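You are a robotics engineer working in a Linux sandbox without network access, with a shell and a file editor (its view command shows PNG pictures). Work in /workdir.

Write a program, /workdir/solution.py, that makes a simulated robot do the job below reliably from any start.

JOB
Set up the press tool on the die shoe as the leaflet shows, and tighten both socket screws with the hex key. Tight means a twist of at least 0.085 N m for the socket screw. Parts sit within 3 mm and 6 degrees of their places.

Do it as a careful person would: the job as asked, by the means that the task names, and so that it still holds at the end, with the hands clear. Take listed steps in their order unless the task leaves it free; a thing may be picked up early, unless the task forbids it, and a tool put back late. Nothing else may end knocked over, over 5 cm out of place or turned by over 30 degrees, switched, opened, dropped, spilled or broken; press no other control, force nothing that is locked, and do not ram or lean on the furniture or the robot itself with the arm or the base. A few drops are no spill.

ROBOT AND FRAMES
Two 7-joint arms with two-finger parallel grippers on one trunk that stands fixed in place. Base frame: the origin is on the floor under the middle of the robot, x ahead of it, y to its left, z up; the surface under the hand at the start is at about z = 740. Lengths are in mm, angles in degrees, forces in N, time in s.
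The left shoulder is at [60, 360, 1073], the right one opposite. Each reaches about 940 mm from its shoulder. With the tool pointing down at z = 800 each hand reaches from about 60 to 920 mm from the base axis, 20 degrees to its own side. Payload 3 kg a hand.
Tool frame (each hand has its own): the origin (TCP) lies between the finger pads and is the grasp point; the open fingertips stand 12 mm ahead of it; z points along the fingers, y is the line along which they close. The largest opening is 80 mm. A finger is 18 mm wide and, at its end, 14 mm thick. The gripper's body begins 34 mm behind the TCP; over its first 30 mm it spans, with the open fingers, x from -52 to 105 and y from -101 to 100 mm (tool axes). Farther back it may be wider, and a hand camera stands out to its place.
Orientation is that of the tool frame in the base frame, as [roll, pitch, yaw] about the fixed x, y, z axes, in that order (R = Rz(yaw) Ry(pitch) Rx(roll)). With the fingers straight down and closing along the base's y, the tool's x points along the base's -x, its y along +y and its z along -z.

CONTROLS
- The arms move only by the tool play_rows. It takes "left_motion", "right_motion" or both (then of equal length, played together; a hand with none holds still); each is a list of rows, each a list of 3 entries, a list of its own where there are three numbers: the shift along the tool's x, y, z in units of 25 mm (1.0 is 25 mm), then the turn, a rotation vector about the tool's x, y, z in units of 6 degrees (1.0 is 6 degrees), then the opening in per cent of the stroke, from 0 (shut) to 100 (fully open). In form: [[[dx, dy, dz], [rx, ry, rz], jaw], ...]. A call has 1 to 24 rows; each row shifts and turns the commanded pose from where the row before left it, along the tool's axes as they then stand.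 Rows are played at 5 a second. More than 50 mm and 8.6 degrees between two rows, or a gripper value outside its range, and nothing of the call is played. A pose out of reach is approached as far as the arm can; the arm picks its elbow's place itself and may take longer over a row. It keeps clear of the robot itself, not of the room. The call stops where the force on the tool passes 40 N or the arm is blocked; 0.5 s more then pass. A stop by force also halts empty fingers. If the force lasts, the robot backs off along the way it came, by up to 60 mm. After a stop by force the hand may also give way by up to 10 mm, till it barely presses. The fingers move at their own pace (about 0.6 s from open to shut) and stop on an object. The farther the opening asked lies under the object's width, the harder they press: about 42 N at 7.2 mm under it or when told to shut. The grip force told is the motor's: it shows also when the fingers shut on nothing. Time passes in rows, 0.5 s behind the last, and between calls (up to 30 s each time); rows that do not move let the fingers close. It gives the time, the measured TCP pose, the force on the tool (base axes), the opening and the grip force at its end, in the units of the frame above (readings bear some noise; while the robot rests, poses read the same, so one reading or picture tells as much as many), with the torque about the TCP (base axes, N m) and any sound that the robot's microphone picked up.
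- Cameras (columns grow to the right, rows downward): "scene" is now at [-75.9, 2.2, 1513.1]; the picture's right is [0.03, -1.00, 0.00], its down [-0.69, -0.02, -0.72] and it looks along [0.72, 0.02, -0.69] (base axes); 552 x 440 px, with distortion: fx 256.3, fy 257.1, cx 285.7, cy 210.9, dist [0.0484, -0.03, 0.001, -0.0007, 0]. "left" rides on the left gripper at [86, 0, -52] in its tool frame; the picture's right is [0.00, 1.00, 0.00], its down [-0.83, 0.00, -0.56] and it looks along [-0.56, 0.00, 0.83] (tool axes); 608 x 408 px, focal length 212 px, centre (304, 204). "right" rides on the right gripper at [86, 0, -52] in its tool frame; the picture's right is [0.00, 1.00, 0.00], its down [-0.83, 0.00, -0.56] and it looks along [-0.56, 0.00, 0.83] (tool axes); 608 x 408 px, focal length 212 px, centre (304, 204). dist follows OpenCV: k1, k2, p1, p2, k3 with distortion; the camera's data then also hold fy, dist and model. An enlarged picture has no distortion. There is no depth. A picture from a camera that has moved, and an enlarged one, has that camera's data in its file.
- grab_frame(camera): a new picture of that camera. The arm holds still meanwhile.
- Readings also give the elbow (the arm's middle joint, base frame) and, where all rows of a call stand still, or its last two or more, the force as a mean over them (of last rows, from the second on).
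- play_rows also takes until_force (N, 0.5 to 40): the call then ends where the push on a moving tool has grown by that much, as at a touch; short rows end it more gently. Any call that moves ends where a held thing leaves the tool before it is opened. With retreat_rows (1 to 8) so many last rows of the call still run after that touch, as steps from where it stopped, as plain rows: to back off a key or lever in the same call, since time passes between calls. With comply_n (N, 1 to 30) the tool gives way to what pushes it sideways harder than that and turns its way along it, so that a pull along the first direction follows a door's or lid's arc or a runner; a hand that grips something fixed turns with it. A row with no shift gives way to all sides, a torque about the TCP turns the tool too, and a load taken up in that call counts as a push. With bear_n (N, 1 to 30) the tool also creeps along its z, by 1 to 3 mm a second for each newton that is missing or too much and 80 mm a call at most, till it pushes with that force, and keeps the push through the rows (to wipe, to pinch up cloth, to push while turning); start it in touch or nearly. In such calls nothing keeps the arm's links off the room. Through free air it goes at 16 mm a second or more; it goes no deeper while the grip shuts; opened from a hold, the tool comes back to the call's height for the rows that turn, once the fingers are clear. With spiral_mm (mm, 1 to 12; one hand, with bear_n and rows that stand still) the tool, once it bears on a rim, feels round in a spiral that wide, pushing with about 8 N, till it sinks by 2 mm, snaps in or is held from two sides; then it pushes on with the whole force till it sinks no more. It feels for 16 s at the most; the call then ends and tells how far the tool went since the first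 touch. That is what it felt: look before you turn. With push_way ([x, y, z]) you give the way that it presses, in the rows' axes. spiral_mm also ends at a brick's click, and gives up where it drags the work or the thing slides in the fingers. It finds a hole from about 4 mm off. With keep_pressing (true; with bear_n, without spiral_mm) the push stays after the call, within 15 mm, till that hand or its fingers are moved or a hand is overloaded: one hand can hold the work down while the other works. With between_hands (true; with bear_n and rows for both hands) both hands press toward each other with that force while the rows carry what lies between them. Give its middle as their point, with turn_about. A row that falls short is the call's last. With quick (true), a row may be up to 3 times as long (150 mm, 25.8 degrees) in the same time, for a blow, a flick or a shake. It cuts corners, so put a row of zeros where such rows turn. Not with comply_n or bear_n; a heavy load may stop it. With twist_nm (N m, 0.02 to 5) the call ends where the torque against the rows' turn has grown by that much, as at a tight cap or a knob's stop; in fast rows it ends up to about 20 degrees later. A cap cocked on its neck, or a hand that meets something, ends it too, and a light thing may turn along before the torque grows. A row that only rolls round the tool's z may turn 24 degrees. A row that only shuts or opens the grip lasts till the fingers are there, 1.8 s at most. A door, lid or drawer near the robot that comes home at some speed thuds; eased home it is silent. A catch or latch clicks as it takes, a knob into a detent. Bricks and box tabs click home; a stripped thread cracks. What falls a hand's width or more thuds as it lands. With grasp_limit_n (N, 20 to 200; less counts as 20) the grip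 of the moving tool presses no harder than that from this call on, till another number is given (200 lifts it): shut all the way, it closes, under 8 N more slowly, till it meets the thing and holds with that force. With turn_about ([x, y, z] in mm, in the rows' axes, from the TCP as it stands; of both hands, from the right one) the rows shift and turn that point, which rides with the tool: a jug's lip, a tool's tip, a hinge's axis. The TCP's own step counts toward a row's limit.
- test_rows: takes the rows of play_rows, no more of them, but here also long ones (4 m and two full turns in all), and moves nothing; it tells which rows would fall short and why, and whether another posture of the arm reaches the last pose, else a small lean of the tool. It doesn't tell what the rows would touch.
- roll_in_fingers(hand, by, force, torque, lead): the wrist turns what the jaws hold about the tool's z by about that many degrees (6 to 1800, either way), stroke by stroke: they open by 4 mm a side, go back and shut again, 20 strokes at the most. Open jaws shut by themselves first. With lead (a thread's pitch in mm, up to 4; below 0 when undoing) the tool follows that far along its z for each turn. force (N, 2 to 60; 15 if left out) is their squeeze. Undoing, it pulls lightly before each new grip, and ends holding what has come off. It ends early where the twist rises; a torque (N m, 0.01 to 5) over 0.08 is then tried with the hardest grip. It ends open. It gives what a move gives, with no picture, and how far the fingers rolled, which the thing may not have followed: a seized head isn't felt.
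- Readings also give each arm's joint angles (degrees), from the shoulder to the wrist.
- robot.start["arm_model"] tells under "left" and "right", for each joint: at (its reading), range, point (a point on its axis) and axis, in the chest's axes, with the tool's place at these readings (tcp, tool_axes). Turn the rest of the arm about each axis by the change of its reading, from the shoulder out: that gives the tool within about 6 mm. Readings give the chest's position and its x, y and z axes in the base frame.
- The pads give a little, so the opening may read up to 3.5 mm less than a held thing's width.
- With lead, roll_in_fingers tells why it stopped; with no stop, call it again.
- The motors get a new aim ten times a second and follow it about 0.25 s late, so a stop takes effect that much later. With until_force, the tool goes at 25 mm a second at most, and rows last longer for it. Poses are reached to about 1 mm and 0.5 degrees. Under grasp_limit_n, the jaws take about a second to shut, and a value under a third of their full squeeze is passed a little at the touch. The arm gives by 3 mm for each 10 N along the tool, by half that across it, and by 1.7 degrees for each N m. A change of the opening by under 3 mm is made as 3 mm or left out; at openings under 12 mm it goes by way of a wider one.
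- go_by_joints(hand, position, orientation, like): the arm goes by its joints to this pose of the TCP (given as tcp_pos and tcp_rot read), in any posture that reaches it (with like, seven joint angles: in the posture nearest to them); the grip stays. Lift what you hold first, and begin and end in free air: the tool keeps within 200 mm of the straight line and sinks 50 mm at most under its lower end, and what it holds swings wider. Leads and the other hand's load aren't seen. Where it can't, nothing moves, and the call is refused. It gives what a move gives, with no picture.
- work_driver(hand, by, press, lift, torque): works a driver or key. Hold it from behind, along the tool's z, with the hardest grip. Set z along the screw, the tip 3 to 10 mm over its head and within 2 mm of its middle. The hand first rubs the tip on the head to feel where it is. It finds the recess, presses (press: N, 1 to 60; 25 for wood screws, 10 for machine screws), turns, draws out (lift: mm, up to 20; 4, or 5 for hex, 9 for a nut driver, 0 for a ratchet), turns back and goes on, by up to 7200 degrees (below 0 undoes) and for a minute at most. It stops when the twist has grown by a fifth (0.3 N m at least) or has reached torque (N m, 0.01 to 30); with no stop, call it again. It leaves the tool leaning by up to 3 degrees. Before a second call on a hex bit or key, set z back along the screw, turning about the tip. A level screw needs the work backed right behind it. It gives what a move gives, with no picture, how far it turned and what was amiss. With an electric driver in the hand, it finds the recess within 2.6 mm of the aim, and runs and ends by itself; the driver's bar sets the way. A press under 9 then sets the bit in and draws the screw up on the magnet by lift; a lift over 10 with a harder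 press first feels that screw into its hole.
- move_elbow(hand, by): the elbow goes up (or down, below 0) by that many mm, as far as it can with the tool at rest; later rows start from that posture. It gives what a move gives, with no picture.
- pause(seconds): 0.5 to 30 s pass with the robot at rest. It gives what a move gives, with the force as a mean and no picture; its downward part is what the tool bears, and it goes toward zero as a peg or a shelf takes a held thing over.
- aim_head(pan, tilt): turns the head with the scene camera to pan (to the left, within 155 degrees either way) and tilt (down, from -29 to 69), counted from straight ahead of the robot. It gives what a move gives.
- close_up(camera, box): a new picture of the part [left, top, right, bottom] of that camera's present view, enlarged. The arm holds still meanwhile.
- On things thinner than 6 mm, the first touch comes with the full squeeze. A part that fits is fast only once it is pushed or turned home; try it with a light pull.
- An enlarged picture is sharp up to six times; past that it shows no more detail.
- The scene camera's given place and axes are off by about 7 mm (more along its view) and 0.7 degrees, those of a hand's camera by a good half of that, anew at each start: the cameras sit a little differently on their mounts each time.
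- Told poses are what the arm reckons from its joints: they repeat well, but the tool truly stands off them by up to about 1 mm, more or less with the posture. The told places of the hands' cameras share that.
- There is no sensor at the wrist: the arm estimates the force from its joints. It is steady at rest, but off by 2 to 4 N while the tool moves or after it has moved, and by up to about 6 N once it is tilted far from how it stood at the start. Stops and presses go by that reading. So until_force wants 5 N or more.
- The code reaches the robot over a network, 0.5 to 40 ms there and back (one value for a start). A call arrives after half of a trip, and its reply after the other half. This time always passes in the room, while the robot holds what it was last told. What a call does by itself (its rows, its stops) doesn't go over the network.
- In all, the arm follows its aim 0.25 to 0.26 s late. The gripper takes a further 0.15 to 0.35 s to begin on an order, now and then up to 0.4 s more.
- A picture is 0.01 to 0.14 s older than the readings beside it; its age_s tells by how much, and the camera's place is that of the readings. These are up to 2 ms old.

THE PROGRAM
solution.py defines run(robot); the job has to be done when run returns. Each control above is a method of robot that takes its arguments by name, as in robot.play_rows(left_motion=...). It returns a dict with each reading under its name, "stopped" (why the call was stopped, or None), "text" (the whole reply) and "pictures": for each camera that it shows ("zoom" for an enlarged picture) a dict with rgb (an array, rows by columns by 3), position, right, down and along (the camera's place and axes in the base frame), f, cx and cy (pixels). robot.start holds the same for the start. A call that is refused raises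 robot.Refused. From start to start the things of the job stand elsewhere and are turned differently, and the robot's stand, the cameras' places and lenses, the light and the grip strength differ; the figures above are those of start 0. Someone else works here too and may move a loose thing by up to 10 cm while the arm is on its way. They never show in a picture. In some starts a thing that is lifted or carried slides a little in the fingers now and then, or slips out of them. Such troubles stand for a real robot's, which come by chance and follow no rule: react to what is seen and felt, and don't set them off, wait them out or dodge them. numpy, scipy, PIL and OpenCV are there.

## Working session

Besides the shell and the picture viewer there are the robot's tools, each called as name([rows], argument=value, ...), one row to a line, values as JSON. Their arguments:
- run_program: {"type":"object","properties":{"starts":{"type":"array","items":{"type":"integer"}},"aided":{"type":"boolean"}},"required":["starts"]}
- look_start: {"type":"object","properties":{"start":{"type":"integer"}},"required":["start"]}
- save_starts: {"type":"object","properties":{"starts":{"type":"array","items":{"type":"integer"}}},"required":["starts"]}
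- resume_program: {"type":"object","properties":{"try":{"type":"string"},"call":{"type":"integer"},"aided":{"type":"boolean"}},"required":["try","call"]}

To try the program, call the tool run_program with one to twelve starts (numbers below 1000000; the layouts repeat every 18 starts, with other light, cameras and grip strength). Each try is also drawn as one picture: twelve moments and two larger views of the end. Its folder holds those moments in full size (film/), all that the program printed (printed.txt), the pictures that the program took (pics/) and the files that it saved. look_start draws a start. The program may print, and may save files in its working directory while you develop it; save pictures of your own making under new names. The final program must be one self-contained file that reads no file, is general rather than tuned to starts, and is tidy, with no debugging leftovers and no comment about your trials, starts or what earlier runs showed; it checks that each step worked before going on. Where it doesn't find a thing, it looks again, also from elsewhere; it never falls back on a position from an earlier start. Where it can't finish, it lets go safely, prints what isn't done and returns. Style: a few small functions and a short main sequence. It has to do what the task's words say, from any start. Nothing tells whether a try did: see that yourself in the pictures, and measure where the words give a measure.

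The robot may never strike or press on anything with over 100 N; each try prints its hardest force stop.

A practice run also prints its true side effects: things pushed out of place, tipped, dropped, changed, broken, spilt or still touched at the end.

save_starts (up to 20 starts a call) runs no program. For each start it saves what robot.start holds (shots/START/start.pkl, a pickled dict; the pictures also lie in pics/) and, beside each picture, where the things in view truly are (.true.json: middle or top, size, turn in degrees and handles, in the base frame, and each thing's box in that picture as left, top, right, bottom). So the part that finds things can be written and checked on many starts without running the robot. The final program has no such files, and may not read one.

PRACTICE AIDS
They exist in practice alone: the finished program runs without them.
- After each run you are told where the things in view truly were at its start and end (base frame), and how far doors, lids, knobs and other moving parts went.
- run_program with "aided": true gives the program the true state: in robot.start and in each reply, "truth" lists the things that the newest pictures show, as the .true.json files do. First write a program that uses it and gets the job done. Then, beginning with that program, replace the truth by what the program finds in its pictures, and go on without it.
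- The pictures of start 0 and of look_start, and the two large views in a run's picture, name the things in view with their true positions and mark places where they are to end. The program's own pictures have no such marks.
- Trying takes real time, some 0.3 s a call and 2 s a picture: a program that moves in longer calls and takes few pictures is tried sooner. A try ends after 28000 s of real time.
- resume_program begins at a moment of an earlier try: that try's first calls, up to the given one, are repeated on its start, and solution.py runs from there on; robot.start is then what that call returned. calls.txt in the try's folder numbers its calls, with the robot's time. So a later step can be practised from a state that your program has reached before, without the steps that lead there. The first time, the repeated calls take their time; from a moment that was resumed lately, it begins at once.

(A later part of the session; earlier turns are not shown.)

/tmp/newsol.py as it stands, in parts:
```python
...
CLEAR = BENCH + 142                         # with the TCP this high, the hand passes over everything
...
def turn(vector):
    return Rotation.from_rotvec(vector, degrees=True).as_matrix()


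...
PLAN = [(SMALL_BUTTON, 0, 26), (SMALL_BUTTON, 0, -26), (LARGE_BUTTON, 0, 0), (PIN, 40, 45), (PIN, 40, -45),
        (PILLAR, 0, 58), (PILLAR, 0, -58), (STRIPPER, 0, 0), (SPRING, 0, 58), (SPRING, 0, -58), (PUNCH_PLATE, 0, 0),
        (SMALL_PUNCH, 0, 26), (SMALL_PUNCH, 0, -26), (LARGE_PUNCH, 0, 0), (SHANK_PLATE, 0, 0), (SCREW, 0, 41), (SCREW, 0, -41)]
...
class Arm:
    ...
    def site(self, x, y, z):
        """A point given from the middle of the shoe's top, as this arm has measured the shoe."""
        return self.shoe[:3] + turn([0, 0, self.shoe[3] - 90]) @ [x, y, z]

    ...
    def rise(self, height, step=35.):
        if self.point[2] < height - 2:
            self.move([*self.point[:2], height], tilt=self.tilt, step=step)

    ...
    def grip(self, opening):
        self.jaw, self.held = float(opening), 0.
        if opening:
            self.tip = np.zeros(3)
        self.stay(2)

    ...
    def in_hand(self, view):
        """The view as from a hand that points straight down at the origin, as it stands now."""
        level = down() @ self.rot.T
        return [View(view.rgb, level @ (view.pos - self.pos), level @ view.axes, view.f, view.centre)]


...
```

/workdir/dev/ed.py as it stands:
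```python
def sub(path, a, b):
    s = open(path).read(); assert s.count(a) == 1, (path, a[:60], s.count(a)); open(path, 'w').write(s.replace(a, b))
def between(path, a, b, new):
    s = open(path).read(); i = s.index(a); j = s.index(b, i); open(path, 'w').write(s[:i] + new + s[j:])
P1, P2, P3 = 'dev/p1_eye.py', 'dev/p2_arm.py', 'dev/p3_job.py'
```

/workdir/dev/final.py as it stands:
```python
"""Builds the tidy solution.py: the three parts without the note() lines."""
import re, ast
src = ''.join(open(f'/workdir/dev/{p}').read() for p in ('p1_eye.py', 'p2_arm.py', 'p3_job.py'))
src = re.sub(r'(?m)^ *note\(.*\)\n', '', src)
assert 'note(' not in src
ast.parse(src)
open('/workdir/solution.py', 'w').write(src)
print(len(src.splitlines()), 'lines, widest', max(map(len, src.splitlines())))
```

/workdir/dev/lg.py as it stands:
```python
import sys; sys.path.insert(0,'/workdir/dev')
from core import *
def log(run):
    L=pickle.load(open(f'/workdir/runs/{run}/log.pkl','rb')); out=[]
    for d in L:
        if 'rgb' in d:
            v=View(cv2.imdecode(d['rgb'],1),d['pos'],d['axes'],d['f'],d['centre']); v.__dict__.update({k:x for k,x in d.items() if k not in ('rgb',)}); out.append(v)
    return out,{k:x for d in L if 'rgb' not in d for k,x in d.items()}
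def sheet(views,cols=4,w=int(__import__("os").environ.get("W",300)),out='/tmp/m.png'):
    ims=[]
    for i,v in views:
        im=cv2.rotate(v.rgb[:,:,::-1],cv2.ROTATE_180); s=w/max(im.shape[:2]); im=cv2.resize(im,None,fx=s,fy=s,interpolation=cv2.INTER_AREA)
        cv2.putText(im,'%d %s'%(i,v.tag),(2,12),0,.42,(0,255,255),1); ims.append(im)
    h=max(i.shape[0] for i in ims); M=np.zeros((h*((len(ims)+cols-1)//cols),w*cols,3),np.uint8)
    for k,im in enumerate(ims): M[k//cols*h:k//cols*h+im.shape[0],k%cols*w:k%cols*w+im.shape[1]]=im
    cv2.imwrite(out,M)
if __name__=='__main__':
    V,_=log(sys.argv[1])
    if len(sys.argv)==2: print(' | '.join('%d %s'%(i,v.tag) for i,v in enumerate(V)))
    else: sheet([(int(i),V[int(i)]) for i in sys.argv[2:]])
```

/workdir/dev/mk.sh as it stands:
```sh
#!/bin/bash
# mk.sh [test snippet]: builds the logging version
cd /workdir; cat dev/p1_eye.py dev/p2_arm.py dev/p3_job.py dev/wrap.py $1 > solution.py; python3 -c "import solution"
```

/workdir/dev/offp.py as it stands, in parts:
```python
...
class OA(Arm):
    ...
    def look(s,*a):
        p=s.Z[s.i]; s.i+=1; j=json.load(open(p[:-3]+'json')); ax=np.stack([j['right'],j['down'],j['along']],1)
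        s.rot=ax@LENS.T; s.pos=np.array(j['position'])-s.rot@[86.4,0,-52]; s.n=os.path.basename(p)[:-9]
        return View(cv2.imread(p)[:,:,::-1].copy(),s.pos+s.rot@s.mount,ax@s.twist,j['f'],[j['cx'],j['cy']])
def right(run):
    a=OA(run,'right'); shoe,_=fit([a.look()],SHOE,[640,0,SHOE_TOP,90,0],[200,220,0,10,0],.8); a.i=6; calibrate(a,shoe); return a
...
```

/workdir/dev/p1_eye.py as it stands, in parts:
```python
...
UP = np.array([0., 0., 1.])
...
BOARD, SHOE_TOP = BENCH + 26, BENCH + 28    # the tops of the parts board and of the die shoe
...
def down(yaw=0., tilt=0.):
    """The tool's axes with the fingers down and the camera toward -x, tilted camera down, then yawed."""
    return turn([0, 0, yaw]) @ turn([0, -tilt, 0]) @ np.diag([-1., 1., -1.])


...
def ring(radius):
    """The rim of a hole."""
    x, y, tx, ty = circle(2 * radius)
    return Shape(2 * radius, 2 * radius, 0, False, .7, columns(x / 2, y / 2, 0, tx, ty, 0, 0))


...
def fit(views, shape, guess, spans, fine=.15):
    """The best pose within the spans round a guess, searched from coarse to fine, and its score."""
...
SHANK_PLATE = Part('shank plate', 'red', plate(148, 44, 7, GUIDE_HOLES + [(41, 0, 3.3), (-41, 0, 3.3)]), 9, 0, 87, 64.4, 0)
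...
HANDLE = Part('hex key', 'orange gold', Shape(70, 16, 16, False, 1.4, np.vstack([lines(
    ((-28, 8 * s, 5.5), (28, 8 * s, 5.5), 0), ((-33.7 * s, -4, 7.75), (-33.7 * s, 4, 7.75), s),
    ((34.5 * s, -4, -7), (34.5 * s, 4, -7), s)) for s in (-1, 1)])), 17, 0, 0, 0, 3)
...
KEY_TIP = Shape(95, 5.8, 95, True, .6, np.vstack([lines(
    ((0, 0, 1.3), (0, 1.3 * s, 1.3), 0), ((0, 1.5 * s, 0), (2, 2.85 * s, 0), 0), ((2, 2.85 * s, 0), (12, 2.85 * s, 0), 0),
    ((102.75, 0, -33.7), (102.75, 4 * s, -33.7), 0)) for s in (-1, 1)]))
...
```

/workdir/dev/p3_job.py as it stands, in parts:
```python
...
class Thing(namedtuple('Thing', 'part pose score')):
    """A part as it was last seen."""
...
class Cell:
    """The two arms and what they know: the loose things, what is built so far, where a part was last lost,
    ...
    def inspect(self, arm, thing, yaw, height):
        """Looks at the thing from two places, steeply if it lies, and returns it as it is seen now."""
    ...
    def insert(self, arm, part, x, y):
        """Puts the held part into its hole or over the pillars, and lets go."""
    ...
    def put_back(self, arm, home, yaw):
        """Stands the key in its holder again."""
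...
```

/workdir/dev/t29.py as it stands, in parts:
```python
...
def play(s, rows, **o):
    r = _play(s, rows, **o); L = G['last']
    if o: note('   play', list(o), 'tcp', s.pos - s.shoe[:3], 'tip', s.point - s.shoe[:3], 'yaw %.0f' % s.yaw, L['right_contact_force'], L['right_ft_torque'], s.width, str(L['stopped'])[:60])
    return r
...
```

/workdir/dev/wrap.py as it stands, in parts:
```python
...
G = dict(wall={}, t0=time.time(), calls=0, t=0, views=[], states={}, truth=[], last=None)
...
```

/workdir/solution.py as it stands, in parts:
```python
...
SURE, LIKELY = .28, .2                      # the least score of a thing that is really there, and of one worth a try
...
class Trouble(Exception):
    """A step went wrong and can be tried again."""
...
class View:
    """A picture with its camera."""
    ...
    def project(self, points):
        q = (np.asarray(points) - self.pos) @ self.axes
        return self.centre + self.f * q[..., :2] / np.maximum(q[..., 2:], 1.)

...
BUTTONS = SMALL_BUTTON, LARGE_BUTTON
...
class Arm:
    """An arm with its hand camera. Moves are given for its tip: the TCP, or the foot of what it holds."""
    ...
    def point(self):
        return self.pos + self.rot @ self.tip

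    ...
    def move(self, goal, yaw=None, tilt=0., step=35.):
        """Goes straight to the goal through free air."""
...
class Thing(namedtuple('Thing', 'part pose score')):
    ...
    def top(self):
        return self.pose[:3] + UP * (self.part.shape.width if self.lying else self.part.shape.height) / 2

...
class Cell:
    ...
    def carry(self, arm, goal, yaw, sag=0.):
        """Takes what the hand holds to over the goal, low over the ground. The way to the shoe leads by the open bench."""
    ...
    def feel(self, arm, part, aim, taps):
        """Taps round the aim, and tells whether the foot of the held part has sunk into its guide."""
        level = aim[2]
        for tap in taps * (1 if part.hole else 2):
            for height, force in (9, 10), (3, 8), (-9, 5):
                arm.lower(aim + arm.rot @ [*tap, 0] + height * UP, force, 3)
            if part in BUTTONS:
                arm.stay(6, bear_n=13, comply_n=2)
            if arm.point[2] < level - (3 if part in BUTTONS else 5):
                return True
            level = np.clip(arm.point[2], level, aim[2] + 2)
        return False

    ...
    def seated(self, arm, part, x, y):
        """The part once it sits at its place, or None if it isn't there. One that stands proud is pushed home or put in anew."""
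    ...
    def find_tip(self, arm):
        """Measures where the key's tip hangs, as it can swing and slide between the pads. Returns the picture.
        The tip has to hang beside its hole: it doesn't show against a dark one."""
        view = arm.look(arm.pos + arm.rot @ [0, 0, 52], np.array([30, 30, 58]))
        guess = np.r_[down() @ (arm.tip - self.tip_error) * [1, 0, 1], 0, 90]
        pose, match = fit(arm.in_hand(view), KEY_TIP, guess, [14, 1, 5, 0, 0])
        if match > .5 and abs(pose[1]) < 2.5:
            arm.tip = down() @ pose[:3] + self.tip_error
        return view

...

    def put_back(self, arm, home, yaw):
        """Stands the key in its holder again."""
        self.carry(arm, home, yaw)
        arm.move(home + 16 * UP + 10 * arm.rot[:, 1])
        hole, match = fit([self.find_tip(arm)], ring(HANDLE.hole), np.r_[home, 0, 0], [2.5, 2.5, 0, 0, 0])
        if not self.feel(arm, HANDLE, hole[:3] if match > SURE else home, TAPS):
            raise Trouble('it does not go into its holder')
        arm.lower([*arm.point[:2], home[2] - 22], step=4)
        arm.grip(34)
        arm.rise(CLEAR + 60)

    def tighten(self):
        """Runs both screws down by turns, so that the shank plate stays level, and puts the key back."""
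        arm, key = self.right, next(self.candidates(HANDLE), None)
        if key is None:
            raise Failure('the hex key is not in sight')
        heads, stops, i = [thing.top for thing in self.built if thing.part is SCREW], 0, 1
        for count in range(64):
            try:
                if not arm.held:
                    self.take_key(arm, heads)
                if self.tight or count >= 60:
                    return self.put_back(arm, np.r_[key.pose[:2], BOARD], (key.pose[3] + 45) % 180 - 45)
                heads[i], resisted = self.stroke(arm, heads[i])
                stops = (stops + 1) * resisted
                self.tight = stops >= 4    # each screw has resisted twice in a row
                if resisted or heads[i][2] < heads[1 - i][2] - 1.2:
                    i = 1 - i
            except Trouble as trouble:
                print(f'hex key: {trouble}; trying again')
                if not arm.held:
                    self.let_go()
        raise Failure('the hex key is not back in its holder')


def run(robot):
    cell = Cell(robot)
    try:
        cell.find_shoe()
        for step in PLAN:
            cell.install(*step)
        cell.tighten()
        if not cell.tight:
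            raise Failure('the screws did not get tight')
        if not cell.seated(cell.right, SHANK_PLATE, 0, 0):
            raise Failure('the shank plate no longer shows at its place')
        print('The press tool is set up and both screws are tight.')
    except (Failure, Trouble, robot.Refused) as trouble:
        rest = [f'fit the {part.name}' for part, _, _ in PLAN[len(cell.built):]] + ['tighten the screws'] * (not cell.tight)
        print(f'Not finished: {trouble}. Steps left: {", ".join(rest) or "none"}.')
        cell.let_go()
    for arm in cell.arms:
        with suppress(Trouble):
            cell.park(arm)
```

View /tmp/m.png

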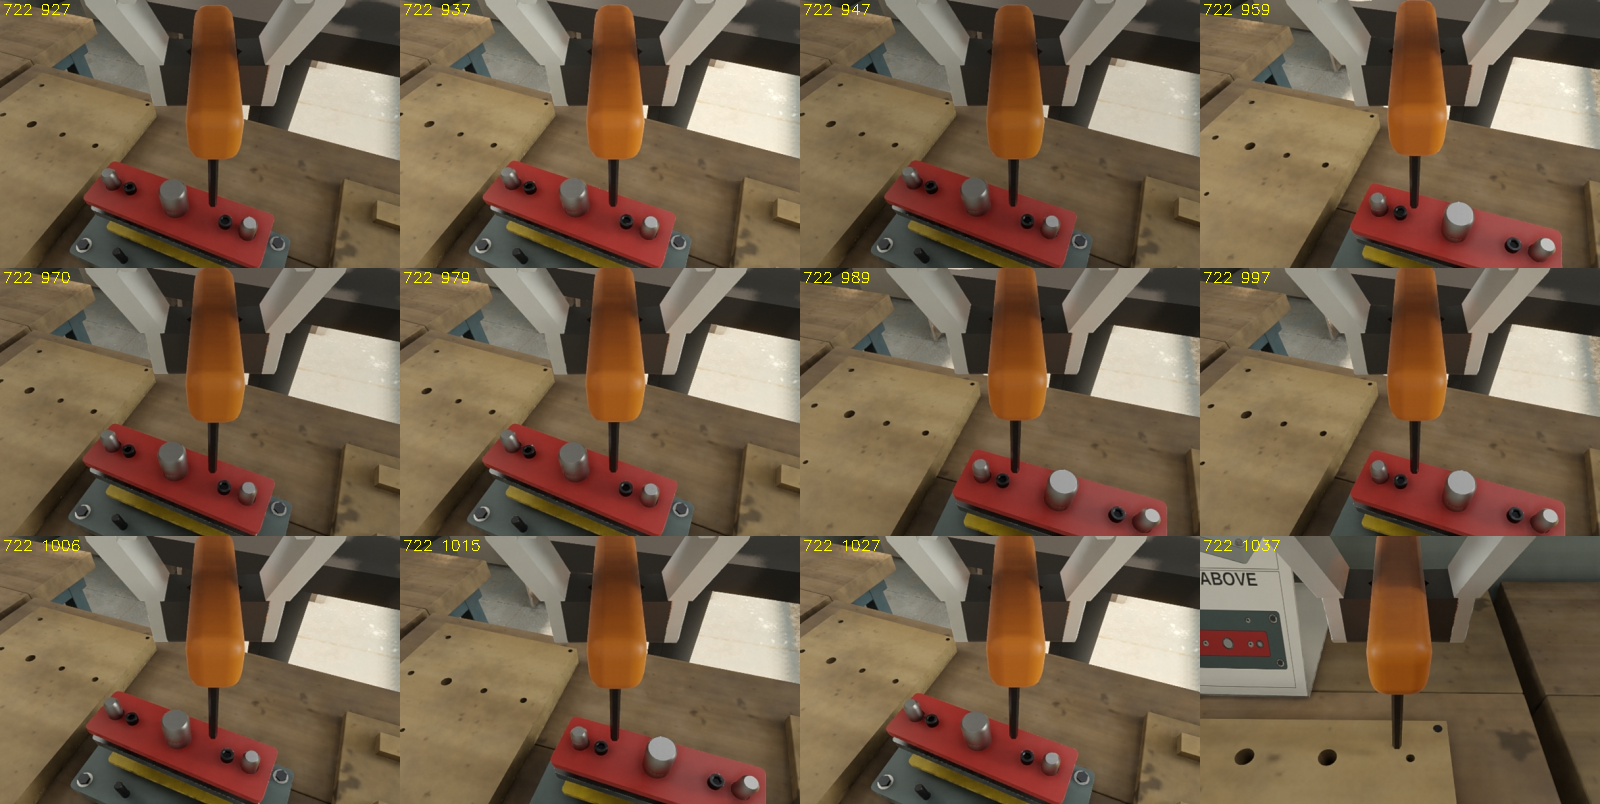

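View /tmp/m2.png

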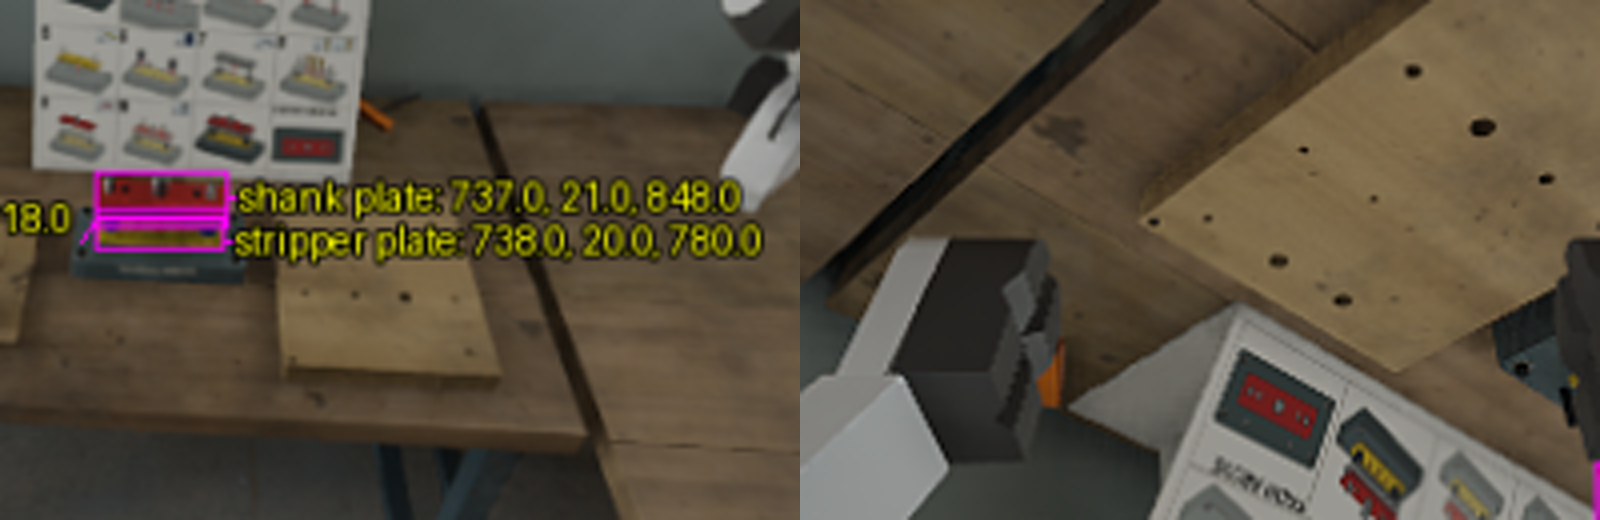

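```bash
cd /workdir; grep -n "^BENCH\|^CLEAR\|BOARD" dev/p1_eye.py | head -4; cat > /tmp/o8.py <<'E'
import sys; sys.path.insert(0,'/workdir/dev')
from offp import *
for run in sys.argv[1:]:
    a=right(run); N=len(a.Z); a.i=N-7; tip=np.array([0,0,98.]); out=[]
    while a.i<N-2:
        v=a.look(); prev=tip
        p,m=fit(a.in_hand(v),KEY_TIP,np.r_[down()@tip*[1,0,1],0,90],[14,1,5,0,0])
        if m>.5: tip=down()@p[:3]
        if abs(a.pos[1]-a.shoe[1])>200:
            home=a.site(79,-333,BOARD-768); h,hm=fit([v],ring(HANDLE.hole),np.r_[home,0,0],[2.5,2.5,0,0,0])
            bel=a.rot.T@(h[:3]+16*UP+10*a.rot[:,1]-a.pos)
            out.append('prev %s believed %s now %s %.2f hole %s %.2f'%(prev,bel,down()@p[:3],m,h[:2],hm))
    V=[a.look(),a.look()]; part=SHANK_PLATE; way=part.mouth-part.foot
    guess=np.r_[a.site(0,0,part.foot+3.5+way/2),a.shoe[3],0]; q,s=fit(V,part.shape,guess,[2,2,way/2+3,1,6])
    print(run[9:],'\n    '.join(out),'| plate',q-guess+[0,0,way/2,0,0],'%.2f'%s,flush=True)
E
(OMP_NUM_THREADS=1 timeout 400 python3 /tmp/o8.py $(ls runs | grep '^067') > /tmp/a.txt &  OMP_NUM_THREADS=1 timeout 400 python3 /tmp/o8.py $(ls runs | grep '^06[34]' | grep -v 705) > /tmp/b.txt; wait); cat /tmp/a.txt /tmp/b.txt | tr -s ' '
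```

```text
16:BENCH = 740.
17:BOARD, SHOE_TOP = BENCH + 26, BENCH + 28    # the tops of the parts board and of the die shoe
18:CLEAR = BENCH + 142                         # with the TCP this high, the hand passes over everything
262:    places = places[places[:, 2] == BOARD] if lift else places
712 prev [ 1.4 0.2 95.5] believed [-1.3 0.3 96.4] now [ 1.4 -0.2 95.7] 0.62 hole [ 716.7 -412.7] 0.74 | plate [-0.6 0.2 -0.7 -2.1 -0.3] 0.41
713 prev [-0.4 -0.2 96.1] believed [-2.4 0.2 96.3] now [-1.5 -0. 97.8] 0.62 hole [ 817.1 -313. ] 0.56 | plate [ 0.5 -1.3 -0.4 -0.8 1.2] 0.34
714 prev [ 0.2 0.4 94.7] believed [-0.2 0.7 95.3] now [-1.6 0.3 97.5] 0.63 hole [ 767.7 -262.2] 0.63
 prev [-1.6 0.3 97.5] believed [-2.9 -0.2 97.7] now [-0.8 0.2 97.9] 0.67 hole [ 767.5 -262. ] 0.64 | plate [-0.5 0.4 -0.7 -1.3 -0.3] 0.42
715 prev [ 0.6 -0. 94.7] believed [-1.1 0.8 95.1] now [-1.5 -0. 97.7] 0.67 hole [ 766.5 -311.6] 0.58 | plate [-0.8 -0.5 -0.5 -1.7 -0. ] 0.45
716 prev [ 0.8 0.3 95.6] believed [ 2.9 0.6 95.4] now [-0.4 0.1 97.7] 0.70 hole [ 766.7 -312.4] 0.75 | plate [-0.4 0.3 -0.5 -1.7 -0.2] 0.42
717 prev [ 0.6 0.1 97.4] believed [ -0.8 0.6 102.1] now [ 0.8 0.4 97.7] 0.68 hole [ 717.2 -413. ] 0.79 | plate [-0.1 -0.5 -0.3 -1.4 -0.2] 0.42
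718 prev [ 0.7 1.5 97.2] believed [ 0. 2.1 97.6] now [ 2.7 1.5 96.2] 0.61 hole [ 766.8 -311.9] 0.67
 prev [ 2.7 1.5 96.2] believed [ 2.3 2.2 95.4] now [ 4.5 1.7 95.2] 0.62 hole [ 766.8 -311.9] 0.65 | plate [ 0.5 0.7 -0.4 -1.4 0.1] 0.40
719 prev [ 0. 0.1 95. ] believed [-1.4 -0.6 94.5] now [-1.1 0.1 97.9] 0.59 hole [ 817.8 -263.2] 0.65
 prev [-1.1 0.1 97.9] believed [-1. 0.4 97.9] now [ 0.7 0. 96.4] 0.57 hole [ 817.6 -263.2] 0.64 | plate [-0.3 0. -0.4 -1.9 -0.1] 0.43
720 prev [ 0.6 -0.1 97.5] believed [ 0.1 0.1 97. ] now [ 1.2 0. 97.5] 0.68 hole [ 766.7 -262.5] 0.72 | plate [-0.4 0.4 -0.8 -1.5 -0. ] 0.40
721 prev [ 1. 0.4 92.1] believed [ 2.6 1.1 91. ] now [-0.3 0.2 94.9] 0.64 hole [ 768.1 -312.7] 0.72 | plate [-0.5 0.1 -0.4 -1.2 0. ] 0.37
722 prev [-1.2 -0.1 94.6] believed [-1.2 0.9 93.4] now [-2.9 -0.1 98. ] 0.66 hole [ 817.3 -312.2] 0.72 | plate [-0.4 0.8 -0.8 -1.8 0.1] 0.42
723 prev [-0.2 0. 95.8] believed [ 0.1 -0. 97.2] now [-1.9 0.1 98. ] 0.67 hole [ 818.3 -362.4] 0.70 | plate [-0.3 0.1 -0.3 -1.4 0. ] 0.42
700 prev [ 0.1 0.2 95.2] believed [-0.6 0.9 96.3] now [-1.2 0.5 97.3] 0.63 hole [ 765.7 -311. ] 0.72 | plate [-0.3 1.4 -0.9 -1.3 -0.4] 0.29
701 prev [-0.3 0.3 96.2] believed [-1.6 0.6 97.1] now [-1. 0.2 97.3] 0.59 hole [ 816.7 -262.4] 0.72 | plate [-0.1 0.2 -0.6 -1.4 0.3] 0.48
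702 prev [ 0.2 0.2 95.2] believed [-1.4 0.9 94.9] now [-1.5 0.1 97.9] 0.67 hole [ 766.9 -262.1] 0.58 | plate [-1.2 0.2 -0.6 -0.8 -0.3] 0.44
703 prev [-2.3 1.2 95.2] believed [ 0.7 0.7 95.6] now [-2.9 1.2 97.4] 0.64 hole [ 766.4 -312.5] 0.68 | plate [ 0.3 -0.4 -0.7 -1. 0.1] 0.42
704 prev [-0.7 0.4 95.6] believed [-0.3 1.1 94.7] now [-2.2 0.8 98. ] 0.62 hole [ 817.5 -312.1] 0.70 | plate [ 1.3 0.3 -0.6 -1.7 -0.1] 0.36
706 prev [-4. 0. 97.] believed [-1. 0.8 95.9] now [-1.8 0. 94.4] 0.70 hole [ 668.4 -413.2] 0.72 | plate [-0.9 -0.4 0.1 -1.9 0.3] 0.27
707 prev [ 0.9 0.2 92.6] believed [-0.7 1.8 92.5] now [ 1.2 -0.2 93.2] 0.68 hole [ 767.2 -362.9] 0.79 | plate [-0.5 -0.5 -0.7 -1.1 0.3] 0.38
708 prev [ 0.3 0.2 95.6] believed [-0.9 1.3 94.6] now [-1. 0.1 97.9] 0.66 hole [ 816.7 -312.2] 0.69 | plate [ 0.4 0.6 -0.5 -1.9 0.2] 0.33
709 prev [ 1.8 0.1 94.5] believed [ 0.2 -0.4 95. ] now [ 1.8 -0.1 93.9] 0.63 hole [ 817.6 -313. ] 0.80 | plate [-0.1 -0.1 -0.5 -1. 0.2] 0.36
710 prev [ 1.2 0.2 95.4] believed [-0.2 1.8 96.4] now [-0.3 0.1 96.6] 0.69 hole [ 766.7 -312. ] 0.84 | plate [-0.4 0. -0.7 -1.3 0.2] 0.39
711 prev [ -0.2 0. 105.4] believed [ -1.1 1.8 105.5] now [ -0.4 0.5 105.4] 0.65 hole [ 717.4 -412.1] 0.70 | plate [-0.3 -0.4 -0.8 -1.3 -0.1] 0.41
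```

```bash
cd /workdir; cat > /tmp/o9.py <<'E'
import sys; sys.path.insert(0,'/workdir/dev')
from offp import *
a=right('067_start722'); print('np.array(%s), np.array(%s), turn(%s)'%(a.mount.round(3).tolist(),a.shoe.round(3).tolist(),Rotation.from_matrix(a.twist).as_rotvec(degrees=True).round(4).tolist()))
E
C=$(python3 /tmp/o9.py); cat > dev/t30.py <<E
# resume 067_start722 @980: key just before release
def job(robot):
    c = Cell(robot); a = c.right
    a.mount, a.shoe, a.twist = $C
    c.left.shoe = a.shoe; a.jaw, a.held, a.tip, a.load = 0., a.width, np.array([-2.9, 0, 98.]), (35, 8)
    c.built = [Thing(p, np.r_[a.site(x, y, p.foot + p.shape.height / 2), 90, 90 * p.shape.round], 1.) for p, x, y in PLAN]
    key = Thing(HANDLE, np.r_[817.3, -312.5, 839, 0, 0], 1.)
    def see(tag):
        v = a.look(key.pose[:3] - 35 * UP, np.array([45, 30, 55])); L = G['last']
        print(tag, a.pos, a.yaw.round(), a.width, [(t['centre'], t['yaw'], t['tilt']) for t in G['truth'] if 'key' in t['name']], fit([v], HANDLE.shape, key.pose, [3, 1, 12, 2, 10]))
        return [t for t in G['truth'] if 'key' in t['name']]
    print(robot.start['stopped'], robot.start['right_contact_force'], robot.start['right_ft_torque'])
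    T = see('before')
    if T and T[0]['tilt'] < 4 and T[0]['centre'][2] < 812:
        a.grip(34); see('open'); a.rise(CLEAR + 60); see('risen')
    else:
        a.rise(BOARD + 16, 7); see('lifted')
        try: c.put_back(a, np.r_[key.pose[:2], BOARD], 0)
        except Trouble as t: print(t); return
    t = c.inspect(a, key, 0, CLEAR + 20); print('inspect', t.pose, t.score); see('end')
E
dev/mk.sh dev/t30.py
```

```text
(no output)
```

resume_program(try="067_start722", call=980, aided=true)

```text
start 722: the program ran to its end; ended at 1807 s after 18 calls; force stops 0; side effects: none; picture: runs/068_start722/film.png
truly, at the start (base frame, mm): large die button middle [597.0, -157.0, 778.0], turned -66.0 degrees; large punch middle [661.0, -258.0, 771.0], turned -90.0 degrees; small die button middle [702.0, -276.0, 778.0], turned -172.0 degrees; small punch middle [661.0, -148.0, 771.0], turned -90.0 degrees; small die button middle [589.0, -236.0, 778.0], turned 174.0 degrees; small punch middle [661.0, -203.0, 771.0], turned -90.0 degrees; guide pillar middle [817.0, -203.0, 800.0], turned -90.0 degrees; gauge pin middle [583.0, -313.0, 764.0], turned -90.0 degrees; die spring middle [697.0, -157.0, 781.0], turned -97.0 degrees; guide pillar middle [817.0, -258.0, 800.0], turned -90.0 degrees; gauge pin middle [661.0, -313.0, 764.0], turned -90.0 degrees; die spring middle [702.0, -229.0, 781.0], turned 21.0 degrees; stripper plate middle [703.0, 260.0, 764.0], turned -90.0 degrees; punch plate middle [618.0, 260.0, 767.0], turned -90.0 degrees; shank plate middle [788.0, 260.0, 778.0], turned -90.0 degrees; socket screw middle [739.0, -258.0, 766.0], turned -90.0 degrees
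truly, at the end (base frame, mm): large die button middle [738.0, 20.0, 766.0], turned -69.0 degrees; large punch middle [738.0, 21.0, 806.0], turned -93.0 degrees; small die button middle [738.0, 46.0, 766.0], turned 177.0 degrees; small punch middle [737.0, -6.0, 806.0], turned -93.0 degrees; small die button middle [738.0, -6.0, 766.0], turned 167.0 degrees; small punch middle [739.0, 46.0, 806.0], turned -92.0 degrees; guide pillar middle [739.0, 78.0, 800.0], turned -79.0 degrees; gauge pin middle [778.0, -25.0, 773.0], turned 180.0 degrees; die spring middle [737.0, -37.0, 798.0], turned -115.0 degrees; guide pillar middle [737.0, -37.0, 800.0], turned -79.0 degrees; gauge pin middle [778.0, 65.0, 773.0], turned -90.0 degrees; die spring middle [739.0, 78.0, 798.0], turned 22.0 degrees; stripper plate middle [738.0, 20.0, 780.0], turned -91.0 degrees; punch plate middle [738.0, 20.0, 818.0], turned -92.0 degrees; shank plate middle [737.0, 21.0, 848.0], turned -92.0 degrees; socket screw middle [739.0, 61.0, 830.0], turned -176.0 degrees
stopped in row 3 (right hand): the force on the tool changed by as much as was asked; the commanded pose now lies on the row's line, as far along as the tool got [-0.2, -0.5, 0.2] [0.15, -0.03, 0.32]
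before [ 815.1 -311.7  859.1] 0.0 16.0 [] (array([ 817.92, -312.08,  851.42,   -0.43,   -9.54]), np.float64(0.41768339702061247))
lifted [ 814.3 -311.7  880. ] 0.0 16.0 [] (array([ 819.55, -308.99,  835.06,    1.45,  -12.47]), np.float64(0.16040471621922084))
inspect [ 813.6  -311.15  836.25  141.38   -0.48] 0.0
end [ 817.5 -312.2  902.3] 0.0 33.9 [] (array([ 819.26, -313.51,  850.97,   -4.45,   11.03]), np.float64(0.09473127978188652))
END 18 1806.3 {'close_up': 2, 'play_rows': 15} 2724
```

```bash
cd /workdir; cp dev/bak/c16/solution.py .; cut -c1-250 runs/068_start722/log.txt; W=500 python3 dev/lg.py 068_start722 0 1 2
```

```text
stopped in row 3 (right hand): the force on the tool changed by as much as was asked; the commanded pose now lies on the row's line, as far along as the tool got [-0.2, -0.5, 0.2] [0.15, -0.03, 0.32]
   1 TRUE in hand guide pillar [ 75.7 275.4  59.1] 2 w 16.0
before [ 815.1 -311.7  859.1] 0.0 16.0 [] (array([ 817.92, -312.08,  851.42,   -0.43,   -9.54]), np.float64(0.41768339702061247))
   3 TRUE in hand guide pillar [ 74.9 275.4  80. ] 2 w 16.0
lifted [ 814.3 -311.7  880. ] 0.0 16.0 [] (array([ 819.55, -308.99,  835.06,    1.45,  -12.47]), np.float64(0.16040471621922084))
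   3 carry [[817.0, -312.0], [757.0, -312.0], [698.0, -312.0], [638.0, -312.0], [817.0, -312.0]] [9, 9, 9, 9, 9, 9, 9, 9, 9, 9, 9, 9, 9, 9, 9, 9, 9, 9, 9, 9, 9, 9, 9, 9]
   6 TRUE in hand guide pillar [ 77.8 265.2  80.5] 2 w 16.0
   6 tip [-3.29 -0.14 98.91] 0.65
   6 holder [0.72 0.86 0.  ] 0.6974108559744698
   9 tap [0. 0.] [ 0.41 -0.12 -5.99]
   10 key back [ 1.06  0.84 -6.1 ]
   17 inspect [ 817.3 -312.5  839.     0.     0. ] [('hex key', [813.6, -311.2, 836.3, 141.4, -0.5], 0.08)]
inspect [ 813.6  -311.15  836.25  141.38   -0.48] 0.0
end [ 817.5 -312.2  902.3] 0.0 33.9 [] (array([ 819.26, -313.51,  850.97,   -4.45,   11.03]), np.float64(0.09473127978188652))
END 18 1806.3 {'close_up': 2, 'play_rows': 15} 2724
```

View /tmp/m.png

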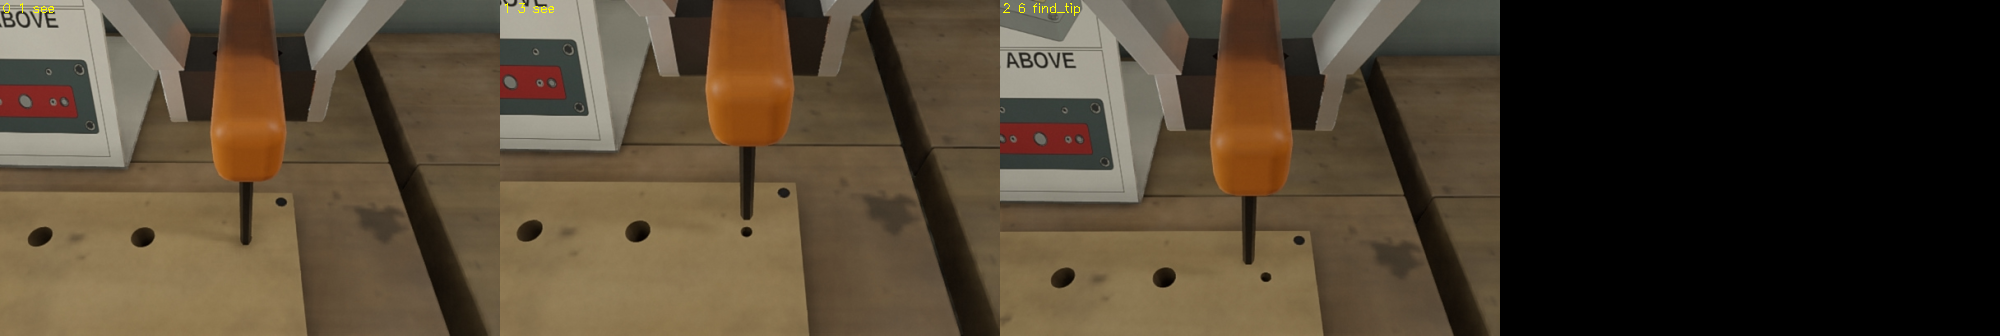

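```bash
cd /workdir; grep -h -B1 "key back" runs/05[1-9]_*/log.txt runs/06[0-6]_*/log.txt | grep -v '^--' | sed 's/.*\[\(.*\)\]$/\1/' | awk '{printf "%.0f ", $3} NR%2==0{printf "| "}'; echo; python3 - <<'E'
import sys; sys.path.insert(0,'dev')
from ed import *
sub(P3,"""        view = arm.look(arm.pos + arm.rot @ [0, 0, 52], np.array([30, 30, 58]))
""","""        view = arm.look(arm.pos + arm.rot @ [-5, 0, 48], abs(arm.rot) @ [33, 8, 66])
""")
sub(P3,"""        level = aim[2]
        for tap in taps * (1 if part.hole else 2):
            for height, force in (9, 10), (3, 8), (-9, 5):
""","""        level, enough = aim[2], 3 if part in BUTTONS else 9 if part is HANDLE else 5
        for tap in taps * (1 if part.hole else 2):
            for height, force in (9, 10), (3, 8), (-max(9, enough + 4), 5):
""")
sub(P3,"""            if arm.point[2] < level - (3 if part in BUTTONS else 5):
""","""            if arm.point[2] < level - enough:
""")
sub(P3,"""    def put_back(self, arm, home, yaw):
        \"\"\"Stands the key in its holder again.\"\"\"
        self.carry(arm, home, yaw)
""","""    def put_back(self, arm, key):
        \"\"\"Stands the key in its holder again, as it stood there.\"\"\"
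        home, yaw = np.r_[key.pose[:2], BOARD], (key.pose[3] + 45) % 180 - 45
        if np.linalg.norm(arm.point - home) > 20:
            self.carry(arm, home, yaw)
        arm.rise(BOARD + 10, 7)
""")
sub(P3,"""        arm.move(home + 16 * UP + 10 * arm.rot[:, 1])
""","""        arm.move(home + 16 * UP + 10 * down(yaw)[:, 1], yaw)
""")
sub(P3,"""        arm.grip(34)
        arm.rise(CLEAR + 60)
""","""        arm.grip(34)
        if self.inspect(arm, key, yaw, key.top[2] + 50).score < LIKELY:
            raise Trouble('it does not show in its holder')
        arm.rise(CLEAR + 60)
""")
sub(P3,"""self.put_back(arm, np.r_[key.pose[:2], BOARD], (key.pose[3] + 45) % 180 - 45)""","""self.put_back(arm, key)""")
sub(P3,"""        if not cell.seated(cell.right, SHANK_PLATE, 0, 0):
""","""        if not any(cell.seated(arm, SHANK_PLATE, 0, 0) for arm in (cell.right, cell.left)):
""")
E
python3 dev/final.py; mkdir -p dev/bak/c17; cp dev/p?_*.py solution.py dev/bak/c17/; diff dev/bak/c16/solution.py solution.py
grep -h "inspect.*hex key" runs/05[3-9]_*/log.txt runs/060_*/log.txt | grep " 83[89]\.\| 840\." | sed 's/.*, \(0\.[0-9]*\))\]/\1/' | sort | tr '\n' ' '
python3 - <<'E'
import numpy as np, solution as S
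from scipy.spatial.transform import Rotation as R
class Rob:
    def __init__(s,yaw): s.start={'right_tcp_pos':[800,-300,880],'right_tcp_rot':R.from_matrix(S.down(yaw)).as_euler('xyz',degrees=True),'right_gripper_width':16,'right_joint angles':[0]*7}
    def close_up(s,camera,box): s.box=box; raise StopIteration
lens=np.array([[0.,1,0],[-.8266,0,-.5628],[-.5628,0,.8266]]).T
print()
for yaw in 0,-160:
  for mount in (86.4,0,-52),(92,2,-42),(77,-2,-62):
    r=Rob(yaw); a=S.Arm(r,'right'); a.mount=np.array(mount,float)
    try: a.look(a.pos+a.rot@[-5,0,48],abs(a.rot)@[33,8,66])
    except StopIteration: pass
    v=S.View(None,a.mount,lens,212.,[304,204]); print(yaw,mount,r.box,v.project(np.array([[-33.7,0,-10],[0,0,98],[0,10,120],[12,10,127]]))[:,1].round())
E
```

```text
-9 -23 | -9 -21 | -8 -20 | -9 -22 | -9 -18 | -8 -21 | -10 -21 | -9 -22 | -9 -22 | -9 -20 | -10 -21 | -9 -22 | -9 -21 | -9 -19 | -9 -20 | -9 -20 | -9 -21 | -9 -20 | -9 -21 | 0 -15 | 
1176 lines, widest 130
933c933
<         level = aim[2]
---
>         level, enough = aim[2], 3 if part in BUTTONS else 9 if part is HANDLE else 5
935c935
<             for height, force in (9, 10), (3, 8), (-9, 5):
---
>             for height, force in (9, 10), (3, 8), (-max(9, enough + 4), 5):
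939c939
<             if arm.point[2] < level - (3 if part in BUTTONS else 5):
---
>             if arm.point[2] < level - enough:
1068c1068
<         view = arm.look(arm.pos + arm.rot @ [0, 0, 52], np.array([30, 30, 58]))
---
>         view = arm.look(arm.pos + arm.rot @ [-5, 0, 48], abs(arm.rot) @ [33, 8, 66])
1118,1121c1118,1124
<     def put_back(self, arm, home, yaw):
<         """Stands the key in its holder again."""
<         self.carry(arm, home, yaw)
<         arm.move(home + 16 * UP + 10 * arm.rot[:, 1])
---
>     def put_back(self, arm, key):
>         """Stands the key in its holder again, as it stood there."""
>         home, yaw = np.r_[key.pose[:2], BOARD], (key.pose[3] + 45) % 180 - 45
>         if np.linalg.norm(arm.point - home) > 20:
>             self.carry(arm, home, yaw)
>         arm.rise(BOARD + 10, 7)
>         arm.move(home + 16 * UP + 10 * down(yaw)[:, 1], yaw)
1126a1130,1131
>         if self.inspect(arm, key, yaw, key.top[2] + 50).score < LIKELY:
>             raise Trouble('it does not show in its holder')
1140c1145
<                     return self.put_back(arm, np.r_[key.pose[:2], BOARD], (key.pose[3] + 45) % 180 - 45)
---
>                     return self.put_back(arm, key)
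1162c1167
<         if not cell.seated(cell.right, SHANK_PLATE, 0, 0):
---
>         if not any(cell.seated(arm, SHANK_PLATE, 0, 0) for arm in (cell.right, cell.left)):
0.39 0.52 0.52 0.55 0.56 0.57 0.57 0.57 0.58 0.58 0.59 0.59 0.61 0.61 0.61 0.62 0.63 0.63 0.63 0.64 0.64 0.64 0.64 0.65 0.65 0.65 0.65 0.65 0.66 0.67 0.67 0.67 0.67 0.68 0.68 0.69 
0 (86.4, 0, -52) [276, 147, 332, 385] [361. 188. 176. 160.]
0 (92, 2, -42) [266, 159, 327, 408] [391. 201. 187. 171.]
0 (77, -2, -62) [284, 132, 338, 352] [329. 172. 162. 146.]
-160 (86.4, 0, -52) [237, 141, 399, 389] [361. 188. 176. 160.]
-160 (92, 2, -42) [229, 152, 400, 408] [391. 201. 187. 171.]
-160 (77, -2, -62) [244, 125, 401, 356] [329. 172. 162. 146.]
```

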